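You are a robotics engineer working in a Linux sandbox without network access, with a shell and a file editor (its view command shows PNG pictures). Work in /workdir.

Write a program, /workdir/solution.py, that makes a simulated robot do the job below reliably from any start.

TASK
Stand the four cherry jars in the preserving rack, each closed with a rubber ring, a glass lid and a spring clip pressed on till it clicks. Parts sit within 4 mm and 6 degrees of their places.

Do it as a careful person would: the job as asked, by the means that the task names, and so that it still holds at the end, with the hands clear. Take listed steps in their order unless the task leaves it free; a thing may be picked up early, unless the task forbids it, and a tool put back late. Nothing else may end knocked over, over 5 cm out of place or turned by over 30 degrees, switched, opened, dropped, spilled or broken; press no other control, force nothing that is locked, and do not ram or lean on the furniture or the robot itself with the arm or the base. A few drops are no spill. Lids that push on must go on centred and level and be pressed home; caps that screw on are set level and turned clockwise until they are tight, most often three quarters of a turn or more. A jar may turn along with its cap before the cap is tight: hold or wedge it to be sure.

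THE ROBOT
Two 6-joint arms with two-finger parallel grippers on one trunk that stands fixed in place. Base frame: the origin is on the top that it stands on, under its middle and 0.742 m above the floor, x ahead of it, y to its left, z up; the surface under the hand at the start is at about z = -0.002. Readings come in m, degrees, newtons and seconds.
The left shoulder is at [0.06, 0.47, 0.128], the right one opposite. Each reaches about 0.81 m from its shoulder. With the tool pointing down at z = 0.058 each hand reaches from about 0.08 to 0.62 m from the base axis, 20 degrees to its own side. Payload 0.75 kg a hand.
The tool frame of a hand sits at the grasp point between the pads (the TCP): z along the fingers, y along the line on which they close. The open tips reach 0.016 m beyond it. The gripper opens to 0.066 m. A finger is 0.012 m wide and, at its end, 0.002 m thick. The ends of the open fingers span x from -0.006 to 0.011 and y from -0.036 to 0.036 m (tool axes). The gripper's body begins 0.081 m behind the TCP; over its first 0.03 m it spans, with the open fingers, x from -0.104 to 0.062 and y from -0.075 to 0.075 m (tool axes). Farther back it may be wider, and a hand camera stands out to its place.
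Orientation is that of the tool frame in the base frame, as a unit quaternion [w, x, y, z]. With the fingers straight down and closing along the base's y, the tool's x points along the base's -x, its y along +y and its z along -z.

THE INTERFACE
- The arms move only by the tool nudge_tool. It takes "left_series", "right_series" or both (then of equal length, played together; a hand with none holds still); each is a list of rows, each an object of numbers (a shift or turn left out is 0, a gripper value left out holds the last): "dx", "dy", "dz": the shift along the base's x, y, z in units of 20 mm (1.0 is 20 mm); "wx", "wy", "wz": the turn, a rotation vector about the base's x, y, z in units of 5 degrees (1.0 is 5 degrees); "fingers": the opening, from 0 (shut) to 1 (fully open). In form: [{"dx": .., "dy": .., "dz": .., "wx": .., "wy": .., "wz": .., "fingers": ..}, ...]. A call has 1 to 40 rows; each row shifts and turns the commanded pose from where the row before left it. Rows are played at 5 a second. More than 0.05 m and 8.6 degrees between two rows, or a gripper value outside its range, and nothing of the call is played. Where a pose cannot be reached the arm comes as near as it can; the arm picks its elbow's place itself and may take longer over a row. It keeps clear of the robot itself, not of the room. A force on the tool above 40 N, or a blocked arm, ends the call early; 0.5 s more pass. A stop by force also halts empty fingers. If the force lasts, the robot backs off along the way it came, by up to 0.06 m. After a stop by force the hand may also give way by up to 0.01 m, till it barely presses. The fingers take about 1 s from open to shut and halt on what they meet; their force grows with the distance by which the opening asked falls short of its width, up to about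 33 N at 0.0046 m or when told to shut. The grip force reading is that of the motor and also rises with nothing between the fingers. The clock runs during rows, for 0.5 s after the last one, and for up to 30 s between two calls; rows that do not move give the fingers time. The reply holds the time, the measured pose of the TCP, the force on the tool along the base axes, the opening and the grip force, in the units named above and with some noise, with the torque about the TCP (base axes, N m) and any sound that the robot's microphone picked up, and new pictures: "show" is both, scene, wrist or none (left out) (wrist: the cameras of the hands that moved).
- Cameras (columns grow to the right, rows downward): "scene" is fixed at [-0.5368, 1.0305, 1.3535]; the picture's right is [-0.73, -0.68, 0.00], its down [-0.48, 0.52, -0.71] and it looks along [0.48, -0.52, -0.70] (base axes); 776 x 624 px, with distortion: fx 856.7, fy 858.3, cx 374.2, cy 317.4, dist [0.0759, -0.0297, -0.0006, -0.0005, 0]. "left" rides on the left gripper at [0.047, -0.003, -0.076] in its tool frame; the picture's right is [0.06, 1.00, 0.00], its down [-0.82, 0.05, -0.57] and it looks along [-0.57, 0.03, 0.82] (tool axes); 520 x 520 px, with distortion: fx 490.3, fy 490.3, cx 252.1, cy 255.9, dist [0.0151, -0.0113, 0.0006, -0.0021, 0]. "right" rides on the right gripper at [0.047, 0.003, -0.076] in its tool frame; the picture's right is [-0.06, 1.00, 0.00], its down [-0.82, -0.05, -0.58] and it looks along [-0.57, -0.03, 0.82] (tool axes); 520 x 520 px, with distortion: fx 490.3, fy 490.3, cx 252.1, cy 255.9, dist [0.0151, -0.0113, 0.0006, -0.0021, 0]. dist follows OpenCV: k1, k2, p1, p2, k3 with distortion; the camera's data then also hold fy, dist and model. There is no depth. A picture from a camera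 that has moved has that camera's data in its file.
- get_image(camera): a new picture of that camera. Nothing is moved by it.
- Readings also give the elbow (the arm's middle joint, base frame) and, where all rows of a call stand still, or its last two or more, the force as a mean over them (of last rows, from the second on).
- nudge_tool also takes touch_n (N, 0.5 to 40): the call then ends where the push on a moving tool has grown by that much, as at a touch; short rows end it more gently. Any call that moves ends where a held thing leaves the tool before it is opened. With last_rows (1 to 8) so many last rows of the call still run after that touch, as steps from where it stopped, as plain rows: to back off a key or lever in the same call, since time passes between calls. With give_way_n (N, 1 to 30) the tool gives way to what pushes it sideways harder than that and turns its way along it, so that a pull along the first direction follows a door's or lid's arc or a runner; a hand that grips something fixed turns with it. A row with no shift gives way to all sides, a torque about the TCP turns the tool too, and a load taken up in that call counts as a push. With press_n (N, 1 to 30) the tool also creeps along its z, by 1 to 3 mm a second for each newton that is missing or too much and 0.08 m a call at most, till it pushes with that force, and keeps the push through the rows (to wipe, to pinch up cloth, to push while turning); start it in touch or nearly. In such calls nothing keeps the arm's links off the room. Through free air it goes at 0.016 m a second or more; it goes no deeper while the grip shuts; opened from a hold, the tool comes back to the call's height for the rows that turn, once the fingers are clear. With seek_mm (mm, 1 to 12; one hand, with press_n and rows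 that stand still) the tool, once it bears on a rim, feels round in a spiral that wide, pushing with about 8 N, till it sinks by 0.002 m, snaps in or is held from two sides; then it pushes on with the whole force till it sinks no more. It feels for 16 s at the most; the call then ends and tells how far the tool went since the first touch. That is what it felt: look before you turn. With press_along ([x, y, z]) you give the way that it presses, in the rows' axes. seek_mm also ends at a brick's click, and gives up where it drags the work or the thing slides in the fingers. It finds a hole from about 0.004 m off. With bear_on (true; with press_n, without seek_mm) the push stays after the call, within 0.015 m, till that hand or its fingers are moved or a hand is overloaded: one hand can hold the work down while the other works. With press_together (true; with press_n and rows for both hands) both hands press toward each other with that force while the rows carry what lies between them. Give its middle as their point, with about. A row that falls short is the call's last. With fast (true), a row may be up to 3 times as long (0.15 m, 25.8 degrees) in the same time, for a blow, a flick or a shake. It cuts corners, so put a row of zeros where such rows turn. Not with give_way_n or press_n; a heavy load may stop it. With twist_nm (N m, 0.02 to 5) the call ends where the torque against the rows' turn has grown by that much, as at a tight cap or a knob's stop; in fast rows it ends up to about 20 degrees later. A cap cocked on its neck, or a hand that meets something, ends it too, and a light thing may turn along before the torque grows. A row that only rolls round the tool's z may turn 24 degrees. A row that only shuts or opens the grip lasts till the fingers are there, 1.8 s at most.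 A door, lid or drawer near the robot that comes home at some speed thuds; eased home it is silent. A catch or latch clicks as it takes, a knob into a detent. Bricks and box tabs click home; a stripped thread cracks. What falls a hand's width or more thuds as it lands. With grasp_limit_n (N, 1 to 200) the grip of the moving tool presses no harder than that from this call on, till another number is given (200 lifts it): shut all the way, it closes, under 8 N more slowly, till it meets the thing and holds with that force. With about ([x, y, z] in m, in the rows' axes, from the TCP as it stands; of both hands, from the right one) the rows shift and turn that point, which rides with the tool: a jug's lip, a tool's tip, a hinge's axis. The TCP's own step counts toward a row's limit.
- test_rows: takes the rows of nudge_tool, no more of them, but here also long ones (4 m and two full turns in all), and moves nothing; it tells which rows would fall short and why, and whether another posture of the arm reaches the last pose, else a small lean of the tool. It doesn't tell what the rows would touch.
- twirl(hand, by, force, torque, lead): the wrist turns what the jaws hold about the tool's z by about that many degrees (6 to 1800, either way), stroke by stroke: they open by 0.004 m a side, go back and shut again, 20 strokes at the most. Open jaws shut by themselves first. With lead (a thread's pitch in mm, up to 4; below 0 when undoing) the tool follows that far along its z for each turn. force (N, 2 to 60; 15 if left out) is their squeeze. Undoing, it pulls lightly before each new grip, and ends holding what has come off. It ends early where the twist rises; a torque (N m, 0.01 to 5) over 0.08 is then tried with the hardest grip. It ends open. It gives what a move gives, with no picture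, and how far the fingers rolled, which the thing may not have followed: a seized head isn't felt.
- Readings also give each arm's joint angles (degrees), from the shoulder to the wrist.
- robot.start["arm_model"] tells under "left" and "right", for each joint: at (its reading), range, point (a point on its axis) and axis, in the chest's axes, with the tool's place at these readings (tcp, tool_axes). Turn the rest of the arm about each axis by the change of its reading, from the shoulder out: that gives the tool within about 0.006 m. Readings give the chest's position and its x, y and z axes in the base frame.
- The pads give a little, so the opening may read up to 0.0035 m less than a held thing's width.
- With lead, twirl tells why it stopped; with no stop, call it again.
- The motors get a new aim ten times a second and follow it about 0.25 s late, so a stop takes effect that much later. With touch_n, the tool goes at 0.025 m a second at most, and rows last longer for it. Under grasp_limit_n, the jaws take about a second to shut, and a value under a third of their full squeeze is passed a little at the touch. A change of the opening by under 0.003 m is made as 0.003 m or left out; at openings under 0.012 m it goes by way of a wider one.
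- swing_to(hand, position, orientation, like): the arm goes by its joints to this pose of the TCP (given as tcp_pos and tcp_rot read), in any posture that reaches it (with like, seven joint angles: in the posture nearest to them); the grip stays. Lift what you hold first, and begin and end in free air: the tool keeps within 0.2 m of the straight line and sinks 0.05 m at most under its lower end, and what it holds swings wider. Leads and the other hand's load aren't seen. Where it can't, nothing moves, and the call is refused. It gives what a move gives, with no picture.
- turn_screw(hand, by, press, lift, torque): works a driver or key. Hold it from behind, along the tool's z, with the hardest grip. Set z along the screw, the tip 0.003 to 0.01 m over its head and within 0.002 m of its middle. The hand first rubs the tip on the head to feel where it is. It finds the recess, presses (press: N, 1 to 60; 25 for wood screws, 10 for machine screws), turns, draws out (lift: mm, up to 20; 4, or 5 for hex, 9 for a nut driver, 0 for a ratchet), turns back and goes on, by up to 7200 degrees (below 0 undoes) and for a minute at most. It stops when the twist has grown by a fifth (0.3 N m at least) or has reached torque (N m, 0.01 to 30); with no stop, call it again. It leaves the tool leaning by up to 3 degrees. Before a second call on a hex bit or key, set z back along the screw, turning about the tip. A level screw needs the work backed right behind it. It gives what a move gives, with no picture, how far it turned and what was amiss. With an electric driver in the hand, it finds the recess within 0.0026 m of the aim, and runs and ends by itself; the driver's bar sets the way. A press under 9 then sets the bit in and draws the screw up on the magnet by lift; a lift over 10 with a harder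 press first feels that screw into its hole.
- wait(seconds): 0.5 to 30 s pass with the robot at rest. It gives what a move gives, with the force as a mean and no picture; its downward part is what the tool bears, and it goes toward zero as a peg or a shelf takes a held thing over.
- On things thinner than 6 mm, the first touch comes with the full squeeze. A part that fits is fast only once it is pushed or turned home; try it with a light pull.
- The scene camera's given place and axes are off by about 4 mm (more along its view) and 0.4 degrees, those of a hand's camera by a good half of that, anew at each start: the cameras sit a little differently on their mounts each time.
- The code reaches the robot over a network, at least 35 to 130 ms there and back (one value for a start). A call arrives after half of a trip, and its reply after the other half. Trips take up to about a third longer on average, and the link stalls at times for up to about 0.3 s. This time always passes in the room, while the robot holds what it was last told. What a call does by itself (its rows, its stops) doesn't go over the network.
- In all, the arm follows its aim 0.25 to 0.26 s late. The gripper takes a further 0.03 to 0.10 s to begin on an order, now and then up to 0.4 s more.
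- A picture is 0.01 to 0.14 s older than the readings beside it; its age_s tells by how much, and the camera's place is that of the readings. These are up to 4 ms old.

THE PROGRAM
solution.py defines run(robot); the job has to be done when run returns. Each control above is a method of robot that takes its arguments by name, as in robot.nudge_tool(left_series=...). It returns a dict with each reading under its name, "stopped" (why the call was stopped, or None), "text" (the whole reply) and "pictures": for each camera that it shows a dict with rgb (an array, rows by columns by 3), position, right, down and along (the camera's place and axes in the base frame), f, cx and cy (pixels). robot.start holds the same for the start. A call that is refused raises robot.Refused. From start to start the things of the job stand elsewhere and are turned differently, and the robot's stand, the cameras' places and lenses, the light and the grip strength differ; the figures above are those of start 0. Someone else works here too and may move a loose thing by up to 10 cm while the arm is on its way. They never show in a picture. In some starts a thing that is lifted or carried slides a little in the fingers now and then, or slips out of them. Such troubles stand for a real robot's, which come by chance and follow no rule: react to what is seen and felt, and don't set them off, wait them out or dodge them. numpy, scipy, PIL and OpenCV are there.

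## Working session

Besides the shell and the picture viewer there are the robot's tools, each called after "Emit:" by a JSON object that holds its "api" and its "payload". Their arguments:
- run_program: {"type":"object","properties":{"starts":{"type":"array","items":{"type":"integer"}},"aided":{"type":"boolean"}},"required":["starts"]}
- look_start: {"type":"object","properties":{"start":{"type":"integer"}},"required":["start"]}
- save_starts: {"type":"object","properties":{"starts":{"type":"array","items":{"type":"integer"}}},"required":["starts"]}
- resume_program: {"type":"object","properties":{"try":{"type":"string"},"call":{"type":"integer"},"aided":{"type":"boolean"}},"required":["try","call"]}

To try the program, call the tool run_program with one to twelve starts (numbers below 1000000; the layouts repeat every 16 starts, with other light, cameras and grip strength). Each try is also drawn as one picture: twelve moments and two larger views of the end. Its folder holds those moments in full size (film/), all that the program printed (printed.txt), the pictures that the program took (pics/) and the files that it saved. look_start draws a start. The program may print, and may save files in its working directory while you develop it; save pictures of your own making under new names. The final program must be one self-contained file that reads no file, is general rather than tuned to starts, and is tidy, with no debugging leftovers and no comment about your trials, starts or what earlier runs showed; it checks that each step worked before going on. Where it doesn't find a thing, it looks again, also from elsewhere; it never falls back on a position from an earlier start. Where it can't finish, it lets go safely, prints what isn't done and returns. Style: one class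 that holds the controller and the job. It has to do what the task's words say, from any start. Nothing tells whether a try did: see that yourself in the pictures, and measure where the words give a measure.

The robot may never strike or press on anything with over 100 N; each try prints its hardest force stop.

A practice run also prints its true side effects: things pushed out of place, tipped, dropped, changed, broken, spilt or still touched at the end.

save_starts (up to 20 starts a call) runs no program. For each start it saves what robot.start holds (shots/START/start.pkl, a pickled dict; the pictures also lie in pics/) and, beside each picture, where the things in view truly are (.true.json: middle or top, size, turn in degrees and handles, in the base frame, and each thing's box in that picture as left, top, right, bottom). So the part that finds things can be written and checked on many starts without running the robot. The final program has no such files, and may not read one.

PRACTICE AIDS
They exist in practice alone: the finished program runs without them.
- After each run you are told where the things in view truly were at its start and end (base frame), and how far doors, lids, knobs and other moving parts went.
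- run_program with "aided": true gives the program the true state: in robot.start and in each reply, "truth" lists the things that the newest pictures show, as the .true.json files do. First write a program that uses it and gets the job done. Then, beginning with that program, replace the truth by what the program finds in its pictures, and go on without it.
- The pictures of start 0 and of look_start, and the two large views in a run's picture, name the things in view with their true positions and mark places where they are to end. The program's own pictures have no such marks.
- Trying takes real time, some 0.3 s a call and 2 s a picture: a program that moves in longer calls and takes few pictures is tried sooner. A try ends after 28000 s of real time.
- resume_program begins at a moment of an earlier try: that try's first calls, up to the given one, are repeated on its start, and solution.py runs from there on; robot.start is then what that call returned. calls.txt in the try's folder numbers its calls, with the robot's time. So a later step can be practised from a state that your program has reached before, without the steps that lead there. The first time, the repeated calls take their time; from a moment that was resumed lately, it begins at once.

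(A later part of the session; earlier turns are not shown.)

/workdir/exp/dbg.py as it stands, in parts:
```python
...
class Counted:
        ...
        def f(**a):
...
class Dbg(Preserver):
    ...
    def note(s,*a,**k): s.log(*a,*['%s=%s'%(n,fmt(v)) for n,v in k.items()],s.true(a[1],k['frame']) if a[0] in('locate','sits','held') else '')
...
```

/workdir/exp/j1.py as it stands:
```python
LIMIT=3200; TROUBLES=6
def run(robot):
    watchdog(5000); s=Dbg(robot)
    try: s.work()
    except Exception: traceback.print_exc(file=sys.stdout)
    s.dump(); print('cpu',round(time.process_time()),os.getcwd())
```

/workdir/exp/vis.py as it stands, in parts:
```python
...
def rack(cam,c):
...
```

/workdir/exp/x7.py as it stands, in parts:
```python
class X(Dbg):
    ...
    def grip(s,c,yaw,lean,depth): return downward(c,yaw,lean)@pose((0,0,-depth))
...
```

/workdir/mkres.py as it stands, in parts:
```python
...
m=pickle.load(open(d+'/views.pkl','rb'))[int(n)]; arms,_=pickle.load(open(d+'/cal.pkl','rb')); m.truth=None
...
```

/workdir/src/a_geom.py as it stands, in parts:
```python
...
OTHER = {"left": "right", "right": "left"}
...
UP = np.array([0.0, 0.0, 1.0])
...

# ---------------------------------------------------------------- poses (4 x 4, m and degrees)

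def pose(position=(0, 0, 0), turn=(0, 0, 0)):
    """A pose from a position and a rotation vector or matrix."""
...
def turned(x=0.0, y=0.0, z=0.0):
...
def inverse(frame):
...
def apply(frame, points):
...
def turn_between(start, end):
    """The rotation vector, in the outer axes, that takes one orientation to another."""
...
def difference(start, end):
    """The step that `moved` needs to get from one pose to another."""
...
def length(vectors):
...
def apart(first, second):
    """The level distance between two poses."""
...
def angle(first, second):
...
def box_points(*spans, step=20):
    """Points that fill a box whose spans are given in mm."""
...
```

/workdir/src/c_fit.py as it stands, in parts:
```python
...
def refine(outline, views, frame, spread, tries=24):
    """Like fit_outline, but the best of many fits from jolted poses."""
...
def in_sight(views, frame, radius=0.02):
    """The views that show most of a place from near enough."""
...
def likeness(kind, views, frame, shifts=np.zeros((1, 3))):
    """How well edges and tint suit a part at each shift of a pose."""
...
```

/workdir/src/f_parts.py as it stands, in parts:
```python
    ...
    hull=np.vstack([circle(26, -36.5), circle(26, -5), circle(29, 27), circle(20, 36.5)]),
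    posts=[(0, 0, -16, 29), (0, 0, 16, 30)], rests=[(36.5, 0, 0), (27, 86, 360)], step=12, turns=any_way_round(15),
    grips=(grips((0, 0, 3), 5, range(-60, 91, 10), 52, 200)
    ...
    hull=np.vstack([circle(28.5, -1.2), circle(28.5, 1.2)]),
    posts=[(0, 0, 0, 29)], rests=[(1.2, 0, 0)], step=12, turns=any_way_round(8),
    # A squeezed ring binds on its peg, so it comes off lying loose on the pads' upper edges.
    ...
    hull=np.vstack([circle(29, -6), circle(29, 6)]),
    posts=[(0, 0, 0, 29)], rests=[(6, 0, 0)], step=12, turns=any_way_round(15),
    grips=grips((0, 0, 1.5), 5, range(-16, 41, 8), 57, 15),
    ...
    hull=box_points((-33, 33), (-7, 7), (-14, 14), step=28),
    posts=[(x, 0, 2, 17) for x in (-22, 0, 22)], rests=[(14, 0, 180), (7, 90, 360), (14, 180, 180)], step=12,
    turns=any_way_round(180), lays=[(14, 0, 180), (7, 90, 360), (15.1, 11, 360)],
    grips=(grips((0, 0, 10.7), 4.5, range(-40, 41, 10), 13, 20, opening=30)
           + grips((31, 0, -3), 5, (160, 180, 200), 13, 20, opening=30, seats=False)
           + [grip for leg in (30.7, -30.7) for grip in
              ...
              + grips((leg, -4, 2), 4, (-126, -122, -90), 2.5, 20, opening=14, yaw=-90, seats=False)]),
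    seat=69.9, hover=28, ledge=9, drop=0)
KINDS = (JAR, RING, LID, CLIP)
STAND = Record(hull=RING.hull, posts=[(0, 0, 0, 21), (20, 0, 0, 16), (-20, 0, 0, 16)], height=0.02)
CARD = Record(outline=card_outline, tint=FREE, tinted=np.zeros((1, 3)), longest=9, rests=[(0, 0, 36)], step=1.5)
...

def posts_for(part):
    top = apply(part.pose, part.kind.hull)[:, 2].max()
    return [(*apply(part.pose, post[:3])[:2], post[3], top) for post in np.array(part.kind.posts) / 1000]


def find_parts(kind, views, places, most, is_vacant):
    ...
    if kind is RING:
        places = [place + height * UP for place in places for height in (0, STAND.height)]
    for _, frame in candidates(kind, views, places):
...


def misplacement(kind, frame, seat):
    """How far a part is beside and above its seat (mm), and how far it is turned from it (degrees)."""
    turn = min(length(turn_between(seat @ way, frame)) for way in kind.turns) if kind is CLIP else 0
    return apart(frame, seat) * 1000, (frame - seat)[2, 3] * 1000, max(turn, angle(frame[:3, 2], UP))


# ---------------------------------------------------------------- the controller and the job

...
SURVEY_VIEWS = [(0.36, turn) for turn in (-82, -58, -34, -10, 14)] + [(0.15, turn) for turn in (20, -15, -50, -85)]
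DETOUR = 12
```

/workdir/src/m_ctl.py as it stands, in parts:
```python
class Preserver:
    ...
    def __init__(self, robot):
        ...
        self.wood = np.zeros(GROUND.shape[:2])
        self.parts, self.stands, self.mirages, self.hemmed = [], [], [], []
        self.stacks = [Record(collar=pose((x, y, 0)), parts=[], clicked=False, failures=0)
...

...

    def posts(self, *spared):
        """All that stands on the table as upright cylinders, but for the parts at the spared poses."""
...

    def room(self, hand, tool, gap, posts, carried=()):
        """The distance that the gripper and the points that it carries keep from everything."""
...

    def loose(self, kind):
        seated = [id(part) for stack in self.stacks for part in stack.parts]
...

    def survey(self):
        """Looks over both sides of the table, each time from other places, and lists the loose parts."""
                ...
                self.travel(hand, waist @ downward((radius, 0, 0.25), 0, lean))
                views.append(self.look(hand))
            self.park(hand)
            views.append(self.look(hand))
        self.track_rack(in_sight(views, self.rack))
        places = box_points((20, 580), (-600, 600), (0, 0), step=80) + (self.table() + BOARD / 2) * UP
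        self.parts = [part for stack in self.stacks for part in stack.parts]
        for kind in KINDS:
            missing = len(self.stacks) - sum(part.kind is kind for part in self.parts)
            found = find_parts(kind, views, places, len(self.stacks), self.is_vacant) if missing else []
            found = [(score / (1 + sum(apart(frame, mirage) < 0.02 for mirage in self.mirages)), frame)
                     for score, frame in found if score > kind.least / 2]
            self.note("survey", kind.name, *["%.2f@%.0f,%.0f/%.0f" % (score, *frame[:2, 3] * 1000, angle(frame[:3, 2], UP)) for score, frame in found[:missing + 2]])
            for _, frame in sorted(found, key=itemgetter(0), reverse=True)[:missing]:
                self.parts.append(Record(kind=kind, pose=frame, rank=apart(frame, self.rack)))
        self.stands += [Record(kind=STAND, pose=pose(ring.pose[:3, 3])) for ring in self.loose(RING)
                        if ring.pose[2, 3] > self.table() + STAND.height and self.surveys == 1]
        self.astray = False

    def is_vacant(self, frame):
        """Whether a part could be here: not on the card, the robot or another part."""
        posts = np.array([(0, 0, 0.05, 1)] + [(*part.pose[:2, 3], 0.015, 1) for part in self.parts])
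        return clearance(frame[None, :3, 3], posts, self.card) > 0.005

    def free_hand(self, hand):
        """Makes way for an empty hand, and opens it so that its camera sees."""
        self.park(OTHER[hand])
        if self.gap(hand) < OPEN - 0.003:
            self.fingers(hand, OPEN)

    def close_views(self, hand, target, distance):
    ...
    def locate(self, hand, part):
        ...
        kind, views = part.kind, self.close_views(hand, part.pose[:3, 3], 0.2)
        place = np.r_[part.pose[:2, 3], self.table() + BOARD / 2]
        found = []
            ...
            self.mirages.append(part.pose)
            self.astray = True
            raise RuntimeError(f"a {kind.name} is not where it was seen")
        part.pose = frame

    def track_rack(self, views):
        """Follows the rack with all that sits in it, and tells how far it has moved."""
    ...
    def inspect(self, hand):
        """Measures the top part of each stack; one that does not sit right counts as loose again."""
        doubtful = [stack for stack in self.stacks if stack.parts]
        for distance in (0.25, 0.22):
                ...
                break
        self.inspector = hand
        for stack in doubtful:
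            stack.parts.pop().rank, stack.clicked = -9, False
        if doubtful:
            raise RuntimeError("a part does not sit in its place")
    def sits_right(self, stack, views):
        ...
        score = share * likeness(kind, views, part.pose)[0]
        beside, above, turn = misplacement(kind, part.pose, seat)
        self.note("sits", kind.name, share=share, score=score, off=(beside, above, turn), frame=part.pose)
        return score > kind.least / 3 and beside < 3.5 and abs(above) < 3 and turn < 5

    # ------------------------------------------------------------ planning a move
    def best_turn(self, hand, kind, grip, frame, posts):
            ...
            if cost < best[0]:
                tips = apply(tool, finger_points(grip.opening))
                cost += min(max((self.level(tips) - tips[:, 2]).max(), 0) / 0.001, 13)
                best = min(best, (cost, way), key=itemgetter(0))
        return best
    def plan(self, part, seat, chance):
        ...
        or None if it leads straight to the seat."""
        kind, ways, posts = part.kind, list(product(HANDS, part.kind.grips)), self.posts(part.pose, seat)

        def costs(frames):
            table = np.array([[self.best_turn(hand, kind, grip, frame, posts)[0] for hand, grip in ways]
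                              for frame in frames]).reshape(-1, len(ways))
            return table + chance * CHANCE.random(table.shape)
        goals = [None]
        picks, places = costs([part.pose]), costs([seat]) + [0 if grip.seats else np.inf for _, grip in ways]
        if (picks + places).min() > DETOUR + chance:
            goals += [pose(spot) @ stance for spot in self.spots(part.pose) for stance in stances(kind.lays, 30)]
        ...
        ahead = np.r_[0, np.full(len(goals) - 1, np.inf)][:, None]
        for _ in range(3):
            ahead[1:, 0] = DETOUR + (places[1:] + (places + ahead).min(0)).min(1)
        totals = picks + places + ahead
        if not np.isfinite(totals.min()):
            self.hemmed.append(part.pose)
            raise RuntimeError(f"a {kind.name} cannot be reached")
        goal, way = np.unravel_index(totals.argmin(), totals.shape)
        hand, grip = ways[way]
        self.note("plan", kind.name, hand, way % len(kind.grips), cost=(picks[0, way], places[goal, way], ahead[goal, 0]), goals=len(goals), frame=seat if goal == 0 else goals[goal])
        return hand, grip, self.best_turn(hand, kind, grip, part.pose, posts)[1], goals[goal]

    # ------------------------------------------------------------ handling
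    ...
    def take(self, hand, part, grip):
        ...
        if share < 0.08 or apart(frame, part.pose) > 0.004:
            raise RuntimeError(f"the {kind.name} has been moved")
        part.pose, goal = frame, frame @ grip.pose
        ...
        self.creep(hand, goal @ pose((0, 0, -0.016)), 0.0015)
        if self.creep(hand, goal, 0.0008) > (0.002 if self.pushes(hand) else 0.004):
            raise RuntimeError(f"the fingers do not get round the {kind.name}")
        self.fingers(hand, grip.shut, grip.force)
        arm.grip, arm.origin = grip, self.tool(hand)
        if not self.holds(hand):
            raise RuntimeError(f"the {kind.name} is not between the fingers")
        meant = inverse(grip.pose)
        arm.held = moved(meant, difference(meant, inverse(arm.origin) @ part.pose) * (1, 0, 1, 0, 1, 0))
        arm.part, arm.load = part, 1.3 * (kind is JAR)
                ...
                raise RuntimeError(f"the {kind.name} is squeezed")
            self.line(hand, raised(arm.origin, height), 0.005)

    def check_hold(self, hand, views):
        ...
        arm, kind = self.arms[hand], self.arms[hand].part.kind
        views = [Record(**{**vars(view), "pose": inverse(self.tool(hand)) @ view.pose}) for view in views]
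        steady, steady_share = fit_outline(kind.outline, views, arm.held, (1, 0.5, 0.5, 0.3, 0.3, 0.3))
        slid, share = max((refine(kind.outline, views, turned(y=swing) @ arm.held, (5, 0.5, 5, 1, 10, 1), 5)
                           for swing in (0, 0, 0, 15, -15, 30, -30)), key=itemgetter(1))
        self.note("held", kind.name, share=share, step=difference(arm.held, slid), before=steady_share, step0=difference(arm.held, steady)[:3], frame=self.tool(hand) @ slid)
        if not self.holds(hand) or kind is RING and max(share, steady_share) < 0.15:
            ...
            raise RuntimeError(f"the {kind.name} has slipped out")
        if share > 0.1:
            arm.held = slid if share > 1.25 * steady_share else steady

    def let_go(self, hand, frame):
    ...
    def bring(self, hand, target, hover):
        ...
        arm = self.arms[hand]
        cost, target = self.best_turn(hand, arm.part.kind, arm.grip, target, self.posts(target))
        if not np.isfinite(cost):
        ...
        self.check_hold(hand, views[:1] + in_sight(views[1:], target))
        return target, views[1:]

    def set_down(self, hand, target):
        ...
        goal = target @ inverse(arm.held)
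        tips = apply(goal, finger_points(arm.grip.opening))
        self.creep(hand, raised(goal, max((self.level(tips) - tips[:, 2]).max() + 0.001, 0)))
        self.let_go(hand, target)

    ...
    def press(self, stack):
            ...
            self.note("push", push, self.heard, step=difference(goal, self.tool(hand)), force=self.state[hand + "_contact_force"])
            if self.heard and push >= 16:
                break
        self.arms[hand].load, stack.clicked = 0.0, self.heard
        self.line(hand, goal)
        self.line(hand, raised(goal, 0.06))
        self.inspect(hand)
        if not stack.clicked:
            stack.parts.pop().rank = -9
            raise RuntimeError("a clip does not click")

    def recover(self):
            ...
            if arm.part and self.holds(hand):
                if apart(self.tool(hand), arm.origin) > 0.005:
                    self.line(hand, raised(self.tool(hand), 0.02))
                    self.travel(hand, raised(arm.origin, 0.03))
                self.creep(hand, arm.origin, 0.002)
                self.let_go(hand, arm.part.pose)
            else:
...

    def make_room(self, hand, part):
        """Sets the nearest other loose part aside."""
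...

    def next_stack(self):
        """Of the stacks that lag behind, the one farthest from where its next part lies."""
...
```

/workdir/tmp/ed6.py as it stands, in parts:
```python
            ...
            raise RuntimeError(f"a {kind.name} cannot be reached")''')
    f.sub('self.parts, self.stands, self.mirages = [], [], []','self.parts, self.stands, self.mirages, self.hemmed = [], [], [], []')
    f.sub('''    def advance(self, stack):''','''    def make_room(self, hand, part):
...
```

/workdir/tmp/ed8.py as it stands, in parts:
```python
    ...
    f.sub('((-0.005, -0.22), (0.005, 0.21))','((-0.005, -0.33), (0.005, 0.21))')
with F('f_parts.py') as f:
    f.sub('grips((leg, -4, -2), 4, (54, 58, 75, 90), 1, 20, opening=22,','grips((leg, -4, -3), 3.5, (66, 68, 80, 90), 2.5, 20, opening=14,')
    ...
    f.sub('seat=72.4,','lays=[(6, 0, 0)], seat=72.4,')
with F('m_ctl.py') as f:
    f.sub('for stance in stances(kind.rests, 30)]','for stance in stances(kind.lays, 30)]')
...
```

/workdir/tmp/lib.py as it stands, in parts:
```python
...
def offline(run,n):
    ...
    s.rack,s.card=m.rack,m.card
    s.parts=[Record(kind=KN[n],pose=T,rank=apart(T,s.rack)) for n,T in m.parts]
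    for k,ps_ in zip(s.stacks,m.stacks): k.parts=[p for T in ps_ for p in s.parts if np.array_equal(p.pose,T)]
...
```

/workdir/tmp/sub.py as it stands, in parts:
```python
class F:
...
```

```bash
cd /workdir && for s in 16 18 19 20 25 26 28 30; do echo == $s; grep TROUBLE runs/024_start$s/log.txt | cut -c1-150; done; cat tmp/p1.py; cat tmp/f3.py
```

```text
== 16
== 18
 629 c313 v104 TROUBLE the lid has been moved 
 751 c379 v121 TROUBLE the fingers do not get round the lid 
 761 c386 v123 TROUBLE a lid is not where it was seen 
 994 c512 v164 TROUBLE stopped in row 7 (left hand): the force on the tool passed its limit at 48 N (the readings are from after the stop); the comman
1210 c616 v185 TROUBLE stopped in row 7 (left hand): the force on the tool passed its limit at 48 N (the readings are from after the stop); the comman
1630 c837 v229 TROUBLE a part does not sit in its place 
== 19
 781 c414 v123 TROUBLE the lid has been moved 
 836 c448 v132 TROUBLE a lid is not where it was seen 
1255 c676 v189 TROUBLE stopped in row 1 (right hand): the force on the tool passed its limit at 46 N (the readings are from after the stop); the comma
1289 c703 v193 TROUBLE a part does not sit in its place 
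1306 c715 v196 TROUBLE the fingers do not get round the clip 
1694 c962 v240 TROUBLE the fingers do not get round the clip 
== 20
1584 c827 v208 TROUBLE a clip is not where it was seen 
== 25
 666 c320 v97 TROUBLE stopped in row 7 (left hand): the held thing left the tool; the commanded pose is now the measured one 
 783 c381 v122 TROUBLE the fingers do not get round the ring 
1175 c590 v171 TROUBLE the lid has been moved 
1292 c665 v187 TROUBLE a lid is not where it was seen 
1708 c870 v240 TROUBLE stopped in row 6 (left hand): the force on the tool passed its limit at 40 N (the readings are from after the stop); the comman
2021 c1038 v273 TROUBLE stopped in row 6 (left hand): the arm was blocked (hand on something outside); the commanded pose is now the measured one 
== 26
1310 c670 v184 TROUBLE a part does not sit in its place 
1330 c681 v188 TROUBLE a lid is not where it was seen 
1402 c723 v208 TROUBLE no lid is to be seen 
1502 c763 v228 TROUBLE no lid is to be seen 
1592 c803 v248 TROUBLE no lid is to be seen 
1671 c843 v268 TROUBLE no lid is to be seen 
== 28
1688 c788 v216 TROUBLE stopped in row 6 (left hand): the force on the tool passed its limit at 44 N (the readings are from after the stop); the comman
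1747 c813 v221 TROUBLE stopped in row 6 (left hand): the force on the tool passed its limit at 41 N (the readings are from after the stop); the comman
== 30
 617 c295 v95 TROUBLE stopped in row 2 (left hand): the held thing left the tool; the commanded pose is now the measured one 
1102 c556 v169 TROUBLE the lid has been moved 
1166 c592 v178 TROUBLE a lid is not where it was seen 
1670 c839 v240 TROUBLE stopped in row 6 (left hand): the force on the tool passed its limit at 40 N (the readings are from after the stop); the comman
from lib import *
class P(Preserver):
    def note(s,*a,**k): s.last=(a,k); a[0]=="survey" and print(*a)
for st in map(int,sys.argv[1:]):
    s=P(Record(start=start(st))); tr=truths(st); r=[t for t in tr if 'rack' in t['name']][0]
    s.rack=pose((*r['centre'][:2],r['foot_top_z'][0]+0.008),(0,0,(r['yaw']+45)%90-45))
    if os.path.exists(f'../runs/010_start{st}'):
        v=V(f'010_start{st}'); s.rack=v[0].rack0
        s.card=candidates(CARD,v[:20],[s.rack[:3,3]+(x,y,-0.008) for x in (0.14,0.22) for y in (-0.08,0,0.08)])[0][1]
        it=iter(v[20:]); s.travel=s.park=s.free_hand=lambda *a:None
        def look(h):
            x=next(it); votes=wood_votes(x,GROUND+s.rack[2,3]*UP); s.wood+=0.4*(votes-abs(votes)*s.wood); return x
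        s.look=look; t=time.time(); s.survey(); print(st,'survey',round(time.time()-t))
    else: continue
    for _ in range(40):
        k=s.next_stack()
        if k is None: break
        if len(k.parts)==4: k.clicked=True; continue
        kind=KINDS[len(k.parts)]; part=min(s.loose(kind),key=lambda p:p.rank); t=time.time()
        s.wood[length(GROUND[...,:2]-part.pose[:2,3])<0.04]=ndimage.grey_closing(s.wood,25)[length(GROUND[...,:2]-part.pose[:2,3])<0.04]
        try: h,g,T,spot=s.plan(part,s.seat(k),0)
        except RuntimeError as e: print('   FAIL',e,ps(part.pose),k.collar[:2,3]); spot=None
        else: print('  ',*s.last[0][1:],np.round(s.last[1]['cost'],1),s.last[1]['goals'],ps(part.pose),'->',k.collar[:2,3]*1000 if spot is None else ps(spot),'%.1fs'%(time.time()-t)) if spot is not None and sum(s.last[1]["cost"])>19 or spot is None and sum(s.last[1]["cost"])>5.5 else 0
        if spot is None: part.pose=s.seat(k); k.parts.append(part)
        else: part.pose=spot; part.rank=-1
import re,sys,glob
for f in sorted(glob.glob(f'../runs/{sys.argv[1]}_start*/log.txt')):
    L=open(f).read().split('\n')
    for i,l in enumerate(L):
        if 'held clip' in l and 'put_on' in L[i+2]+L[i+3]:
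            j=next(k for k in range(i,len(L)) if 'let_go' in L[k]); x,y=map(float,re.findall(r'frame=\((\S+) (\S+)',l)[0])
            e=next((k for k in range(j,len(L)) if 'locate' in L[k]),len(L))
            S=[m for m in L[j:e] if 'sits clip' in m and abs(float(re.findall(r'frame=\((\S+)',m)[0])-x)<20 and abs(float(re.findall(r'frame=\(\S+ (\S+)',m)[0])-y)<20]
            P=[m.split()[4] for m in L[j:e] if ' push ' in m and 'True' in m]
            print(f[17:19],l.split()[0],'(%.0f %.0f)'%(x,y),re.findall(r't\S+ y\S+\)',l)[0],re.findall(r'\[.*',L[j-1])[0],re.findall(r'\[.*',L[j])[0],*[re.findall(r'off=(\[.*?\])',m)[0] for m in S[:2]],P[:1])
```

```bash
cd /workdir && cp -r src src_024 && cd tmp && cat > e25.py <<'EOF'
from sub import F
with F('m_ctl.py') as f:
    # dip helper
    f.sub('''    def posts(self, *spared):''','''    def dip(self, tool, gap):
        """How deep the fingers would reach into the table or a board."""
        tips = apply(tool, finger_points(gap))
        return (self.level(tips) - tips[:, 2]).max()

    def posts(self, *spared):''')
    f.sub('''                tips = apply(tool, finger_points(grip.opening))
                cost += min(max((self.level(tips) - tips[:, 2]).max(), 0) / 0.001, 13)
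''','''                cost += sum(np.clip(self.dip(tool, grip.opening + wider) / 0.0015, 0, 3) ** 2 for wider in (0, 0.024))
''')
    f.sub('''        tips = apply(goal, finger_points(arm.grip.opening))
        self.creep(hand, raised(goal, max((self.level(tips) - tips[:, 2]).max() + 0.001, 0)))
''','''        self.creep(hand, raised(goal, max(self.dip(goal, arm.grip.opening) + 0.001, 0)))
''')
    # supports
    f.sub('''    def room(self, hand, tool, gap, posts, carried=()):''','''    def supports(self, part):
        """The tops of what a part lies on as cylinders, shrunk so that the fingers may touch them."""
        under = [other for other in self.parts + self.stands if other is not part and apart(other.pose, part.pose) < 0.02]
        return [(*other.pose[:2, 3], other.kind.core / 1000 - 0.003, top_of(other) - 0.003) for other in under]

    def room(self, hand, tool, gap, posts, carried=()):''')
    f.sub('''        def costs(frames):
            table = np.array([[self.best_turn(hand, kind, grip, frame, posts)[0] for hand, grip in ways]
''','''        around = np.vstack([posts, *self.supports(part)])

        def costs(frames, obstacles=posts):
            table = np.array([[self.best_turn(hand, kind, grip, frame, obstacles)[0] for hand, grip in ways]
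''')
    f.sub('''self.posts(part.pose, seat)

        around''','''self.posts(part.pose, seat)
        around''')
    f.sub('''        picks, places = costs([part.pose]), costs([seat]) + [0 if grip.seats else np.inf for _, grip in ways]
''','''        picks, places = costs([part.pose], around), costs([seat]) + [0 if grip.seats else np.inf for _, grip in ways]
''')
    f.sub('''self.best_turn(hand, kind, grip, part.pose, posts)[1], goals[goal]''','''self.best_turn(hand, kind, grip, part.pose, around)[1], goals[goal]''')
    # take
    f.sub('''            raise RuntimeError(f"the {kind.name} has been moved")''','''            self.astray = True
            raise RuntimeError(f"the {kind.name} has been moved")''')
    f.sub('''(0.002 if self.pushes(hand) else 0.004)''','''(0.003 if self.pushes(hand) else 0.004)''')
    f.sub('''        arm.grip, arm.origin = grip, self.tool(hand)
''','''        arm.grip, origin = grip, self.tool(hand)
''')
    f.sub('inverse(arm.origin) @ part.pose','inverse(origin) @ part.pose')
    f.sub('raised(arm.origin, height)','raised(origin, height)')
    f.sub('''                if apart(self.tool(hand), arm.origin) > 0.005:
                    self.line(hand, raised(self.tool(hand), 0.02))
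                    self.travel(hand, raised(arm.origin, 0.03))
                self.creep(hand, arm.origin, 0.002)
''','''                origin = arm.part.pose @ inverse(arm.held)
                if apart(self.tool(hand), origin) > 0.005:
                    self.line(hand, raised(self.tool(hand), 0.02))
                    self.travel(hand, raised(origin, 0.03))
                self.creep(hand, origin, 0.002)
''')
    # check_hold
    f.sub('''        slid, share = max((refine(kind.outline, views, turned(y=swing) @ arm.held, (5, 0.5, 5, 1, 10, 1), 5)
                           for swing in (0, 0, 0, 15, -15, 30, -30)), key=itemgetter(1))
''','''        slips = [turned(y=swing) for swing in (0, 0, 15, -15, 30, -30)]
        slips += [pose(0.012 * way) for way in (UP, -self.tool(hand)[2, :3])]
        slid, share = max((refine(kind.outline, views, slip @ arm.held, (5, 0.5, 5, 1, 10, 1), 5) for slip in slips),
                          key=itemgetter(1))
''')
    f.sub('''        if share > 0.1:
            arm.held = slid if share > 1.25 * steady_share else steady
''','''        if share > max(1.25 * steady_share, 0.2):
            arm.held = slid
        elif steady_share > 0.1:
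            arm.held = steady
''')
    f.cut('''        cost, target = self.best_turn(hand, arm.part.kind, arm.grip''','''        return target, views[1:]''','''        for _ in range(3):
            cost, target = self.best_turn(hand, arm.part.kind, arm.grip, target, self.posts(target))
            if not np.isfinite(cost):
                raise RuntimeError(f"the place for the {arm.part.kind.name} cannot be reached")
            self.travel(hand, raised(target, hover + 0.008) @ inverse(arm.held))
            views = [self.look(hand), self.look(OTHER[hand])]
            self.check_hold(hand, views[:1] + in_sight(views[1:], target))
            if length(difference(inverse(arm.grip.pose), arm.held)) < 8:
                break
            arm.grip = altered(arm.grip, pose=inverse(arm.held))
''')
    f.sub('''[Record(**{**vars(view), "pose": inverse(self.tool(hand)) @ view.pose}) for view in views]''','''[altered(view, pose=inverse(self.tool(hand)) @ view.pose) for view in views]''')
    # press
    f.sub('''            if self.heard and push >= 16:
                break
        self.arms[hand].load, stack.clicked = 0.0, self.heard
        self.line(hand, goal)
''','''            stack.clicked = self.heard
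            if self.heard and push >= 16 or self.state[hand + "_contact_force"][2] > 33:
                break
        self.arms[hand].load = 0.0
        self.line(hand, goal)
        stack.clicked = self.heard
''')
    f.sub('''            stack.parts.pop().rank = -9
            raise RuntimeError("a clip does not click")''','''            stack.parts.pop()
            raise RuntimeError("a clip does not click")''')
    # inspect
    f.sub('''        self.inspector = hand
        for stack in doubtful:
            stack.parts.pop().rank, stack.clicked = -9, False
''','''        self.inspector = None if doubtful else hand
        for stack in doubtful:
            stack.parts, stack.clicked = stack.parts[:-1], False
''')
    f.sub('''        beside, above, turn = misplacement(kind, part.pose, seat)
        self.note("sits", kind.name, share=share, score=score, off=(beside, above, turn), frame=part.pose)
        return score > kind.least / 3 and beside < 3.5 and abs(above) < 3 and turn < 5
''','''        self.note("sits", kind.name, share=share, score=score, off=misplacement(kind, part.pose, seat), frame=part.pose)
        return score > kind.least / 5 if stack.clicked else score > kind.least / 2 and is_seated(part, seat)
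''')
with F('a_geom.py') as f:
    f.sub('''# ---------------------------------------------------------------- poses''','''def altered(record, **changes):
    return Record(**{**vars(record), **changes})


# ---------------------------------------------------------------- poses''')
EOF
python3 e25.py; cat f5.py; python3 f5.py 024
```

```text
import re,glob,numpy as np,collections,sys
D=collections.defaultdict(list)
for f in sorted(glob.glob(f'../runs/{sys.argv[1]}_start*/log.txt')):
    for l in open(f):
        m=re.search(r'held (\w+) share=(\S+) step=\[(.*?)\] before=(\S+)',l)
        if m:
            st=np.array(m[3].split(),float); D['held',m[1]].append(float(m[2]))
            if m[1] in('jar','lid') and (abs(st[:3]).max()>2 or abs(st[4])>4) and float(m[2])>1.25*float(m[4]): print(f[17:-8],l.split()[0],l.split()[2],m[0],l[l.find('TRUE'):-1])
        m=re.search(r'(locate|sits) (\w+) .*score=(\S+)',l)
        if m: D[m[1],m[2]].append(float(m[3]))
        m=re.search(r'sits (\w+) share=(\S+).*off=\[(.*?)\]',l)
        if m:
            D['share',m[1]].append(float(m[2]))
            for n,v in zip(('beside','above','turn'),m[3].split()): D[n,m[1]].append(float(v))
        m=re.search(r'(rack|pre) share=(\S+)',l)
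        if m: D[m[1],''].append(float(m[2]))
for k,v in sorted(D.items()): print(*k,len(v),np.percentile(v,[0,2,10,50,90,98,100]).round(2))
20 249 v48 held jar share=0.13 step=[-5.0 0 10.9 -0.2 -17.5 -0.1] before=0.09 TRUE d[-5.6 3.5 1.9] t2 y49
20 257 v50 held jar share=0.25 step=[3.7 0 1.2 0.1 19.8 0] before=0.11 TRUE d[-2.2 1.0 0.3] t19 y49
20 422 v71 held jar share=0.23 step=[0.7 0 -2.4 0 -0.7 0] before=0.15 TRUE d[-2.6 0.1 0.6] t1 y-64
26 301 v55 held jar share=0.32 step=[-0.7 -0.1 12.5 0 5.3 0] before=0.06 TRUE d[1.7 1.8 -0.5] t5 y-134
above clip 144 [-1.9  -1.8  -1.7  -1.3  -0.2   0.11  0.5 ]
above jar 210 [-0.8 -0.6 -0.4 -0.1  0.2  0.4  0.6]
above lid 234 [-2.1 -0.6 -0.3  0.   0.4  0.6  1.2]
above ring 163 [-0.6 -0.5 -0.4  0.   0.3  0.4  0.4]
beside clip 144 [0.2 0.3 0.5 1.  2.3 2.7 4.9]
beside jar 210 [0.   0.1  0.3  0.7  1.4  1.98 2.3 ]
beside lid 234 [0.  0.1 0.2 0.6 1.  1.5 5.1]
beside ring 163 [0.   0.1  0.2  0.4  1.4  1.88 2.4 ]
held clip 79 [0.   0.01 0.01 0.27 0.42 0.52 0.74]
held jar 37 [0.13 0.14 0.25 0.3  0.36 0.39 0.4 ]
held lid 32 [0.23 0.26 0.3  0.36 0.45 0.5  0.53]
held ring 49 [0.32 0.4  0.41 0.54 0.75 0.8  0.83]
locate clip 79 [0.02 0.29 0.33 0.37 0.42 0.43 0.45]
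locate jar 34 [0.12 0.12 0.12 0.16 0.22 0.23 0.24]
locate lid 42 [0.   0.   0.1  0.45 0.5  0.53 0.54]
locate ring 52 [0.5  0.51 0.53 0.56 0.62 0.64 0.64]
pre  201 [0.   0.26 0.53 0.66 0.78 0.88 0.92]
rack  360 [0.19 0.23 0.27 0.39 0.48 0.54 0.6 ]
share clip 144 [0.31 0.37 0.42 0.51 0.56 0.6  0.62]
share jar 210 [0.22 0.24 0.27 0.38 0.44 0.46 0.47]
share lid 234 [0.15 0.3  0.39 0.45 0.52 0.55 0.58]
share ring 163 [0.35 0.54 0.59 0.65 0.68 0.71 0.72]
sits clip 144 [0.12 0.16 0.21 0.29 0.33 0.36 0.38]
sits jar 210 [0.06 0.07 0.08 0.15 0.21 0.24 0.26]
sits lid 234 [0.06 0.14 0.21 0.28 0.33 0.36 0.38]
sits ring 163 [0.12 0.31 0.36 0.44 0.48 0.5  0.5 ]
turn clip 144 [0.1  0.2  0.3  0.9  2.64 3.01 8.7 ]
turn jar 210 [0.   0.02 0.1  0.3  0.7  0.8  1.  ]
turn lid 234 [0.   0.1  0.1  0.3  0.6  1.17 1.9 ]
turn ring 163 [0.3  0.32 0.5  0.7  0.9  1.1  1.5 ]
```

```bash
cd /workdir && for s in 16 18 19 20 25 26 28 30; do echo -n "$s $(grep ' cal ' runs/024_start$s/log.txt | awk '{print $9}') : "; grep "locate ring" runs/024_start$s/log.txt | sed 's/.*frame=(//; s/ y.*//' | awk '{printf "(%d %d %s %s) ", $1,$2,$3,$4}'; echo; done
```

```text
16 6.9 : (365 -228 24.1 t1.0) (235 -68 -0.2 t0.8) (270 -237 24.3 t0.9) (280 -335 24.1 t1.1) (289 -433 23.9 t1.4) 
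18 1.5 : (287 -213 18.6 t0.9) (381 -203 18.8 t0.7) (296 -310 19.1 t0.8) (306 -408 18.4 t0.9) 
19 0.1 : (390 -220 17.1 t1.0) (203 -245 -6.2 t1.2) (297 -236 17.0 t1.2) (313 -333 17.1 t1.4) (330 -429 17.3 t0.9) 
20 -1.8 : (339 -144 15.5 t0.8) (136 -52 -8.3 t0.4) (244 -138 15.6 t0.7) (215 -43 -8.3 t0.7) (237 -235 15.1 t1.2) (230 -333 15.2 t1.2) 
25 -0.8 : (344 -100 16.6 t0.7) (136 27 -8.0 t0.8) (249 -99 16.3 t0.9) (155 -80 -7.7 t0.6) (144 -99 -7.9 t0.5) (248 -197 16.2 t1.0) (187 58 -8.1 t0.8) (246 -295 16.0 t1.0) (188 64 -7.8 t0.6) (144 -99 -8.2 t0.6) 
26 4.1 : (316 -177 21.1 t1.0) (251 3 -2.9 t0.8) (221 -171 20.9 t1.0) (209 -78 -2.8 t0.9) (216 -269 21.2 t0.9) (210 -367 21.1 t0.9) 
28 2.7 : (253 -152 19.7 t1.0) (161 -72 -4.3 t1.0) (348 -154 19.7 t1.0) (100 78 -3.7 t0.5) (251 -250 19.8 t1.0) (160 -93 -4.5 t1.0) (248 -348 19.7 t1.0) 
30 3.5 : (352 -94 20.2 t1.1) (161 -13 -2.7 t0.4) (257 -95 20.5 t0.7) (165 -71 -2.7 t0.7) (165 -72 -2.5 t0.6) (257 -193 20.8 t0.8) (232 -3 -3.4 t0.9) (258 -291 20.8 t1.0) (247 -4 -3.7 t1.0) 
```

```bash
cd /workdir/tmp && cat > e26.py <<'EOF'
from sub import F
with F('m_ctl.py') as f:
    f.sub('''self.parts, self.stands, self.mirages, self.hemmed = [], [], [], []''','''self.parts, self.stands, self.mirages = [], [], []''')
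    f.cut('''    def loose(self, kind):''','''    def survey(self):''','''    def loose(self, *kinds):
        seated = [id(part) for stack in self.stacks for part in stack.parts]
        return [part for kind in kinds for part in self.parts if part.kind is kind and id(part) not in seated]

    def lying_on(self, stack):
        """The loose parts that lie where the next part of a stack belongs."""
        top = raised(self.rack @ stack.collar, 0.045 if stack.parts else -0.003)
        return [part for part in self.loose(*KINDS) if apart(part.pose, top) < 0.05 and part.pose[2, 3] > top[2, 3]]

''')
    f.sub('''                views.append(self.look(hand))
            self.park(hand)
''','''                views.append(self.look(hand))
            views += self.close_views(hand, apply(self.rack, 0.055 * UP), 0.25) if self.parts else []
            self.park(hand)
''')
    f.cut('''        places = box_points((20, 580)''','''    def free_hand(self, hand):''','''        places = box_points((20, 580), (-600, 600), (0, 0), step=80) + (self.table() + BOARD / 2) * UP
        if self.parts:
            places = np.vstack([places, self.rack[:3, 3] + RACK_PLACES])
        self.parts = [part for stack in self.stacks for part in stack.parts]
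        for kind in KINDS:
            self.list_parts(kind, views, places)
        self.astray = False

    def list_parts(self, kind, views, places):
        """Adds the likeliest parts of a kind that are not on the card, the robot or a known part."""
        known = [part for part in self.parts if part.kind is kind]
        taken = np.array([(0, 0, 0.05, 1)] + [(*part.pose[:2, 3], 0.015, 1) for part in known + self.loose(*KINDS)])
        missing = len(self.stacks) - len(known)

        def is_vacant(frame):
            return clearance(frame[None, :3, 3], taken, self.card) > 0.005

        found = find_parts(kind, views, places, len(self.stacks), is_vacant) if missing else []
        found = [(score / (1 + sum(apart(frame, mirage) < 0.02 for mirage in self.mirages)), frame)
                 for score, frame in found if score > kind.least / 2 and is_vacant(frame)]
        self.note("survey", kind.name, *["%.2f@%.0f,%.0f,%.0f/%.0f" % (score, *frame[:3, 3] * 1000, angle(frame[:3, 2], UP)) for score, frame in found[:missing + 2]])
        for _, frame in sorted(found, key=itemgetter(0), reverse=True)[:missing]:
            self.parts.append(Record(kind=kind, pose=frame, rank=apart(frame, self.rack), hemmed=False))

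''')
    f.cut('''        place = np.r_[part.pose[:2, 3], self.table() + BOARD / 2]''','''    def track_rack(self, views):''','''        places = [np.r_[part.pose[:2, 3], self.table() + BOARD / 2], part.pose[:3, 3] - kind.rests[0][0] / 1000 * UP]
        found = []
        for frame in [part.pose] + [frame for _, frame in find_parts(kind, views, places, 1, np.any)[:1]]:
            for _ in range(2):
                frame, share = refine(kind.outline, views, frame, (6, 6, 6, 14, 14, 14), 30)
            found.append((share * likeness(kind, views, frame)[0], frame))
        score, frame = max(found, key=itemgetter(0))
        self.note("locate", kind.name, score=score, frame=frame)
        if score < kind.least:
            self.mirages.append(part.pose)
            self.astray = True
            raise RuntimeError(f"a {kind.name} is not where it was seen")
        part.pose, stand = frame, pose((*frame[:2, 3], self.table() + STAND.height))
        if kind is RING and abs(frame - stand)[2, 3] < 0.0015 and angle(frame[:3, 2], UP) < 3:
            self.stands = [other for other in self.stands if apart(other.pose, stand) > 0.06]
            self.stands.append(Record(kind=STAND, pose=stand))

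''')
    f.sub('''doubtful = [stack for stack in self.stacks if stack.parts]''','''doubtful = [stack for stack in self.stacks if stack.parts and not self.lying_on(stack)]''')
    f.sub('''            self.hemmed.append(part.pose)
''','''            part.hemmed = True
''')
    f.cut('''    def make_room(self, hand, part):''','''    def next_stack(self):''','''    def in_the_way(self, part, stack):
        """A loose part that has to be set aside before this one can go onto the stack, or None."""
        others = [other for other in self.loose(*KINDS) if part.hemmed and apart(other.pose, part.pose) < 0.09]
        others = [other for other in self.lying_on(stack) + others if other is not part]
        return min(others, key=lambda other: apart(other.pose, part.pose), default=None)

    def set_aside(self, part, away_from):
        self.locate(self.nearer_hand(part.pose), part)
        spots = [spot for spot in self.spots(part.pose) if apart(pose(spot), away_from) > 0.1]
        if not spots:
            raise RuntimeError(f"there is no room to set a {part.kind.name} aside")
        aside = pose(spots[0]) @ stances(part.kind.rests, 30)[0]
        hand, grip, part.pose, between = self.plan(part, aside, 1)
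        self.take(hand, part, grip)
        self.set_down(hand, aside if between is None else between)

    def advance(self, stack):
        """Makes one move toward the next part of a stack."""
        if len(stack.parts) == len(KINDS):
            return self.press(stack)
        kind = KINDS[len(stack.parts)]
        if self.astray or not self.loose(kind):
            self.survey()
        if not self.loose(kind):
            raise RuntimeError(f"no {kind.name} is to be seen")
        choice = [part for part in self.lying_on(stack) if part.kind is kind] or self.loose(kind)
        part = min(choice, key=lambda part: part.rank)
        obstacle, part.hemmed = self.in_the_way(part, stack), False
        if obstacle:
            return self.set_aside(obstacle, part.pose)
        part.rank = max(part.rank, -0.5) + 1
        hand = self.nearer_hand(part.pose)
        if self.inspector != hand:
            self.inspect(hand)
        self.locate(hand, part)
        if kind is not CLIP and is_seated(part, self.seat(stack)):
            return stack.parts.append(part)
        hand, grip, part.pose, spot = self.plan(part, self.seat(stack), stack.failures)
        self.take(hand, part, grip)
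        if spot is None:
            self.heard, self.inspector = False, None
            self.put_on(hand, stack)
            self.inspect(hand)
            stack.failures *= kind is CLIP
        else:
            self.set_down(hand, spot)
            part.rank = -1

''')
with F('f_parts.py') as f:
    f.sub('posts=[(0, 0, -16, 29), (0, 0, 16, 30)], rests','core=21, posts=[(0, 0, -16, 29), (0, 0, 16, 30)],\n    rests')
    f.sub('posts=[(0, 0, 0, 29)], rests=[(1.2','core=28, posts=[(0, 0, 0, 29)], rests=[(1.2')
    f.sub('posts=[(0, 0, 0, 29)], rests=[(6,','core=29, posts=[(0, 0, 0, 29)], rests=[(6,')
    f.sub('posts=[(x, 0, 2, 17)','core=7, posts=[(x, 0, 2, 17)')
    f.sub('''grips((0, 0, 10.7), 4.5, range(-40, 41, 10), 13, 20, opening=30)
''','''grips((0, 0, 10.7), 3.5, range(-40, 41, 10), 13, 20, opening=26)
           + [grip for x in (22, -22) for grip in grips((x, 0, 13.3), 2.8, (-20, 0, 20), 13, 20, opening=26, cost=5)]
''')
    f.sub('ledge=9,','ledge=10.5,')
    f.sub('height=0.02)','height=0.025)')
    f.sub('(0, STAND.height)]','(0, STAND.height - BOARD / 2)]')
    f.sub('''def posts_for(part):
    top = apply(part.pose, part.kind.hull)[:, 2].max()
    return [(*apply(part.pose, post[:3])[:2], post[3], top) for post in np.array(part.kind.posts) / 1000]
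''','''def top_of(part):
    return apply(part.pose, part.kind.hull)[:, 2].max()


def posts_for(part):
    return [(*apply(part.pose, post[:3])[:2], post[3], top_of(part)) for post in np.array(part.kind.posts) / 1000]
''')
    f.cut('def misplacement(','# ---------------------------------------------------------------- the controller','''def is_seated(part, seat):
    turn = min(length(turn_between(seat @ way, part.pose)) for way in part.kind.turns) if part.kind is CLIP else 0
    askew = max(turn, angle(part.pose[:3, 2], UP))
    return apart(part.pose, seat) < 0.005 and abs(part.pose - seat)[2, 3] < 0.0025 and askew < 4.5


''')
    f.sub('''DETOUR = 12''','''RACK_PLACES = np.array(list(product((-0.04, 0.04), (-0.04, 0.04), (0.016, 0.062, 0.075))))
DETOUR = 12''')
s=open('/workdir/exp/dbg.py').read()
M='''def misplacement(kind, frame, seat):
    turn = min(length(turn_between(seat @ way, frame)) for way in kind.turns) if kind is CLIP else 0
    return apart(frame, seat) * 1000, (frame - seat)[2, 3] * 1000, max(turn, angle(frame[:3, 2], UP))
'''
open('/workdir/exp/dbg.py','w').write(M+s)
s=open('/workdir/tmp/lib.py').read().replace('rank=apart(T,s.rack))','rank=apart(T,s.rack),hemmed=False)')
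open('/workdir/tmp/lib.py','w').write(s+M)
s=open('/workdir/mkres.py').read().replace('rank=apart(T,s.rack))','rank=apart(T,s.rack),hemmed=False)')
open('/workdir/mkres.py','w').write(s)
EOF
python3 e26.py && cd .. && ./build.sh exp/j1.py
cd tmp; cat > g1.py <<'EOF'
from lib import *
# held-jar slide check
for run,n in (('024_start20',47),('024_start20',49),('024_start26',54)):
    M=pickle.load(open(f'../runs/{run}/views.pkl','rb'))
    i=n-1; s,m=offline(run,i); v=V(run,[i,i+1]); h=m.hand; a=s.arms[h]
    a.part=Record(kind=KN[m.held[0]]); a.held=m.held[1]; s.tool=lambda h:v[0].tool; s.holds=lambda h:True
    s.check_hold(h,v[:1]+in_sight(v[1:],v[0].tool@a.held)); T=v[0].tool@a.held
    t=min([t for t in M[i+1].truth if t['name'].endswith('jar')],key=lambda t:length(T[:3,3]-t['centre'])); print('   err',(T[:3,3]-t['centre'])*1000,angle(T[:3,2],UP),t['tilt'])
EOF
OMP_NUM_THREADS=1 python3 g1.py
```

```text
held jar {'share': np.float64(0.31), 'step': array([-1.56,  0.06, 13.12,  0.05,  2.3 ,  0.01]), 'before': np.float64(0.09), 'step0': array([0.19, 0.09, 0.03]), 'frame': ' 407.5  -12.6   52.3   -1.8    1.0 yaw 146.3'}
   err [-2.4504  1.393   0.2684] 2.0650802621527133 2
held jar {'share': np.float64(0.3), 'step': array([ 3.84, -0.06,  1.61,  0.09, 20.3 ,  0.04]), 'before': np.float64(0.11), 'step0': array([-0.2 , -0.04, -0.07]), 'frame': ' 411.1  -16.1   65.1  -16.6   10.8 yaw 146.7'}
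   err [-1.907   0.8528  0.0586] 20.22945604879179 19
held jar {'share': np.float64(0.23), 'step': array([-0.93, -0.09, 12.6 , -0.05,  4.34, -0.  ]), 'before': np.float64(0.06), 'step0': array([0.01, 0.08, 0.11]), 'frame': ' 354.5  -45.2   59.4   -4.2    1.4 yaw 159.1'}
   err [ 1.5088  1.8181 -0.6475] 4.376335164826557 5
```

```bash
cd /workdir/tmp && cat > e27.py <<'EOF'
from sub import F
with F('m_ctl.py') as f:
    f.sub('''        slid, share = max((refine(kind.outline, views, slip @ arm.held, (5, 0.5, 5, 1, 10, 1), 5) for slip in slips),
                          key=itemgetter(1))
''','''        fits = [refine(kind.outline, views, slip @ arm.held, SLIP_SPREAD, 5) for slip in slips]
        slid, share = refine(kind.outline, views, max(fits, key=itemgetter(1))[0], SLIP_SPREAD)
''')
    f.sub('''        if share > max(1.25 * steady_share, 0.2):
            arm.held = slid
        elif steady_share > 0.1:
            arm.held = steady
''','''        if arm.grip.seats and max(share, steady_share) > 0.16:
            arm.held = slid if share > 1.25 * steady_share else steady
''')
with F('f_parts.py') as f:
    f.sub('DETOUR = 12','SLIP_SPREAD = (5, 0.5, 5, 1, 10, 1)\nDETOUR = 12')
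EOF
python3 e27.py; cat > g2.py <<'EOF'
from lib import *
# all holds: new check_hold vs truth
for run in sys.argv[1:]:
    M=pickle.load(open(f'../runs/{run}/views.pkl','rb')); out=[]
    for i,m in enumerate(M[:-1]):
        if m.held and m.tag=='bring/put_on':
            s,m=offline(run,i); v=V(run,[i,i+1]); h=m.hand; a=s.arms[h]; k=KN[m.held[0]]; N={}
            s.note=lambda *a,**kw:N.update(kw)
            a.part=Record(kind=k); a.held=m.held[1]; s.tool=lambda h:v[0].tool; s.holds=lambda h:True; a.grip=Record(seats=True)
            s.check_hold(h,v[:1]+in_sight(v[1:],v[0].tool@a.held)); d=difference(m.held[1],a.held)
            out.append('%s%.2f/%.2f'%(k.name[0],N['share'],N['before'])+(str(d.round(1)) if N['share']>1.25*N['before'] else ''))
    print(run,*out)
EOF
export OMP_NUM_THREADS=1; (python3 g2.py 024_start16 024_start18 024_start19 024_start20 > o1.txt &  python3 g2.py 024_start25 024_start26 024_start28 024_start30 > o2.txt; wait); cat o1.txt o2.txt
```

```text
024_start16 j0.28/0.26 j0.27/0.25 j0.28/0.25 j0.29/0.29 j0.31/0.29 j0.30/0.28 r0.45/0.44 r0.48/0.19[-0.1  0.1  4.1 -0.1 -0.4 -0. ] r0.47/0.22[ 0.4 -0.2  1.7 -0.   1.5 -0. ] r0.43/0.28[ 0.5 -0.   1.2  0.5  1.1 -0. ] l0.39/0.39 l0.36/0.36 l0.40/0.39 l0.33/0.33 c0.31/0.30 c0.31/0.31 c0.34/0.31 c0.35/0.33
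024_start18 j0.32/0.32 j0.26/0.25 j0.34/0.31 j0.28/0.27 r0.41/0.06[-0.3  0.   4.9  0.1 -0.5  0. ] r0.56/0.18[ 0.5 -0.1  3.3  0.  -0.2  0. ] r0.58/0.12[ 1.4 -0.4  4.   0.1 -2.7  0. ] r0.40/0.36 l0.39/0.39 l0.46/0.44 l0.47/0.45 l0.38/0.37 c0.36/0.35 c0.41/0.40 c0.37/0.37 c0.42/0.41
024_start19 j0.31/0.27 j0.35/0.33 j0.29/0.28 j0.29/0.28 r0.52/0.10[-3.8  0.2  0.3  0.3  0.8  0. ] r0.58/0.54 r0.61/0.44[ 0.1 -0.  -0.9 -0.2 -1.5 -0. ] r0.48/0.43 l0.40/0.39 l0.44/0.43 l0.48/0.48 l0.37/0.37 c0.30/0.30 c0.46/0.45 c0.32/0.32 c0.43/0.43 c0.44/0.14[ -2.5  -0.1  -2.9  -0.  -18.    0. ] c0.41/0.19[ -1.1  -0.2  -2.6   0.1 -12.6  -0.5] c0.36/0.06[ -1.1  -0.2  -4.1  -0.1 -18.8  -0.1]
024_start20 j0.31/0.09[-1.6  0.1 13.1  0.   2.3  0. ] j0.31/0.11[ 3.6 -0.1  1.6  0.1 19.9  0. ] j0.36/0.35 j0.32/0.27 j0.33/0.15[-0.2  0.1 -1.6 -0.1  0.9 -0. ] r0.52/0.51 r0.55/0.54 r0.56/0.37[-0.9  0.   1.8  0.2  0.7 -0. ] r0.41/0.39 l0.35/0.35 l0.32/0.32 l0.36/0.24[-0.6 -0.2  2.   0.2  0.   0. ] l0.37/0.36 c0.41/0.18[ 0.5  0.1  3.   0.2 -0.9  0.3] c0.41/0.36 c0.35/0.33 c0.35/0.34
024_start25 j0.28/0.28 j0.32/0.12[ 1.4  0.1 -6.9  0.1  3.8 -0. ] j0.34/0.23[ 0.4 -0.1 -1.8  0.3 -0.3  0. ] j0.40/0.38 r0.51/0.49 r0.33/0.32 r0.54/0.52 r0.49/0.47 l0.33/0.32 l0.29/0.26 l0.38/0.37 l0.34/0.34 c0.33/0.33 c0.33/0.32 c0.40/0.39
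024_start26 j0.30/0.17[-0.4 -0.2 -1.7  0.   2.4  0. ] j0.32/0.06[-0.7 -0.1 12.6 -0.   5.3  0. ] j0.37/0.37 j0.30/0.29 r0.52/0.51 r0.57/0.56 r0.59/0.47 r0.40/0.17[ 0.6  0.   2.2 -0.6 -1.3 -0. ] l0.28/0.22[ 0.8  0.1  1.3  0.2  0.  -0.1] l0.32/0.32 l0.35/0.35 l0.30/0.28 c0.31/0.19[ 1.   0.1  1.  -0.1  0.1 -0. ] c0.38/0.35
024_start28 j0.29/0.27 j0.32/0.31 j0.33/0.32 j0.36/0.29 r0.57/0.55 r0.45/0.37 r0.59/0.55 r0.46/0.19[ 0.7  0.2  2.8 -0.2  0.7  0. ] l0.34/0.32 l0.53/0.52 l0.38/0.37 l0.40/0.40 c0.44/0.43 c0.38/0.38 c0.34/0.33 c0.41/0.40
024_start30 j0.27/0.25 j0.35/0.34 j0.30/0.26 j0.36/0.35 r0.50/0.36[-0.5 -0.1  1.8 -0.2 -0.2 -0. ] r0.55/0.50 r0.57/0.55 r0.41/0.40 l0.23/0.22 l0.31/0.29 l0.36/0.35 l0.36/0.33 c0.34/0.29 c0.41/0.40 c0.39/0.31 c0.47/0.45
```

```bash
cd /workdir/tmp && cat > g3.py <<'EOF'
from lib import *
for run in sys.argv[1:]:
    M=pickle.load(open(f'../runs/{run}/views.pkl','rb')); out=[]; done=set()
    for i,m in enumerate(M[:-1]):
        n=sum(map(len,m.stacks))
        if m.tag=='close_views/inspect'==M[i+1].tag and n in (2,4,6,8,10,12,14) and n not in done:
            done.add(n); s,m=offline(run,i); v=V(run,[i,i+1]); k=KINDS[n//4]; N={}
            s.note=lambda *a,**kw:N.update(kw,a=a); s.parts=[p for st in s.stacks for p in st.parts]
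            s.list_parts(k,v,np.vstack([s.rack[:3,3]+RACK_PLACES,s.rack[:3,3]+RACK_PLACES[::3]*(1,1,0)])); a=N['a'][2:3]; sc=[]
            s.close_views=lambda *a:v
            for p in s.loose(k)[:2]:
                try: s.locate('left',p)
                except RuntimeError: pass
                sc.append('%.2f'%N['score'])
            out.append(f'{k.name} {" ".join(a)} {sc}')
    print(run,*out,sep='\n  ')
EOF
export OMP_NUM_THREADS=1; (python3 g3.py 024_start16 024_start20 > o1.txt &  python3 g3.py 024_start28 024_start30 > o2.txt; wait); cat o1.txt o2.txt
```

```text
024_start16
  jar  []
  ring  []
  ring  []
  lid 0.14@419,11,69/1 ['0.13']
  lid  []
  clip  []
  clip 0.08@312,-122,30/90 ['0.10']
024_start20
  jar 0.07@316,-51,26/88 ['0.15']
  ring  []
  ring 0.15@441,68,36/1 ['0.09']
  lid 0.14@411,67,59/2 ['0.14']
  lid  []
  clip  []
  clip 0.15@312,-49,28/178 ['0.12']
024_start28
  jar 0.05@178,-19,30/87 ['0.15']
  ring  []
  ring 0.18@319,91,40/1 ['0.48']
  lid 0.16@205,101,63/2 ['0.16']
  lid 0.10@165,47,22/1 ['0.02']
  clip  []
  clip  []
024_start30
  jar 0.05@318,20,46/90 ['0.20']
  ring  []
  ring  []
  lid 0.13@412,49,68/5 ['0.14']
  lid  []
  clip  []
  clip  []
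```

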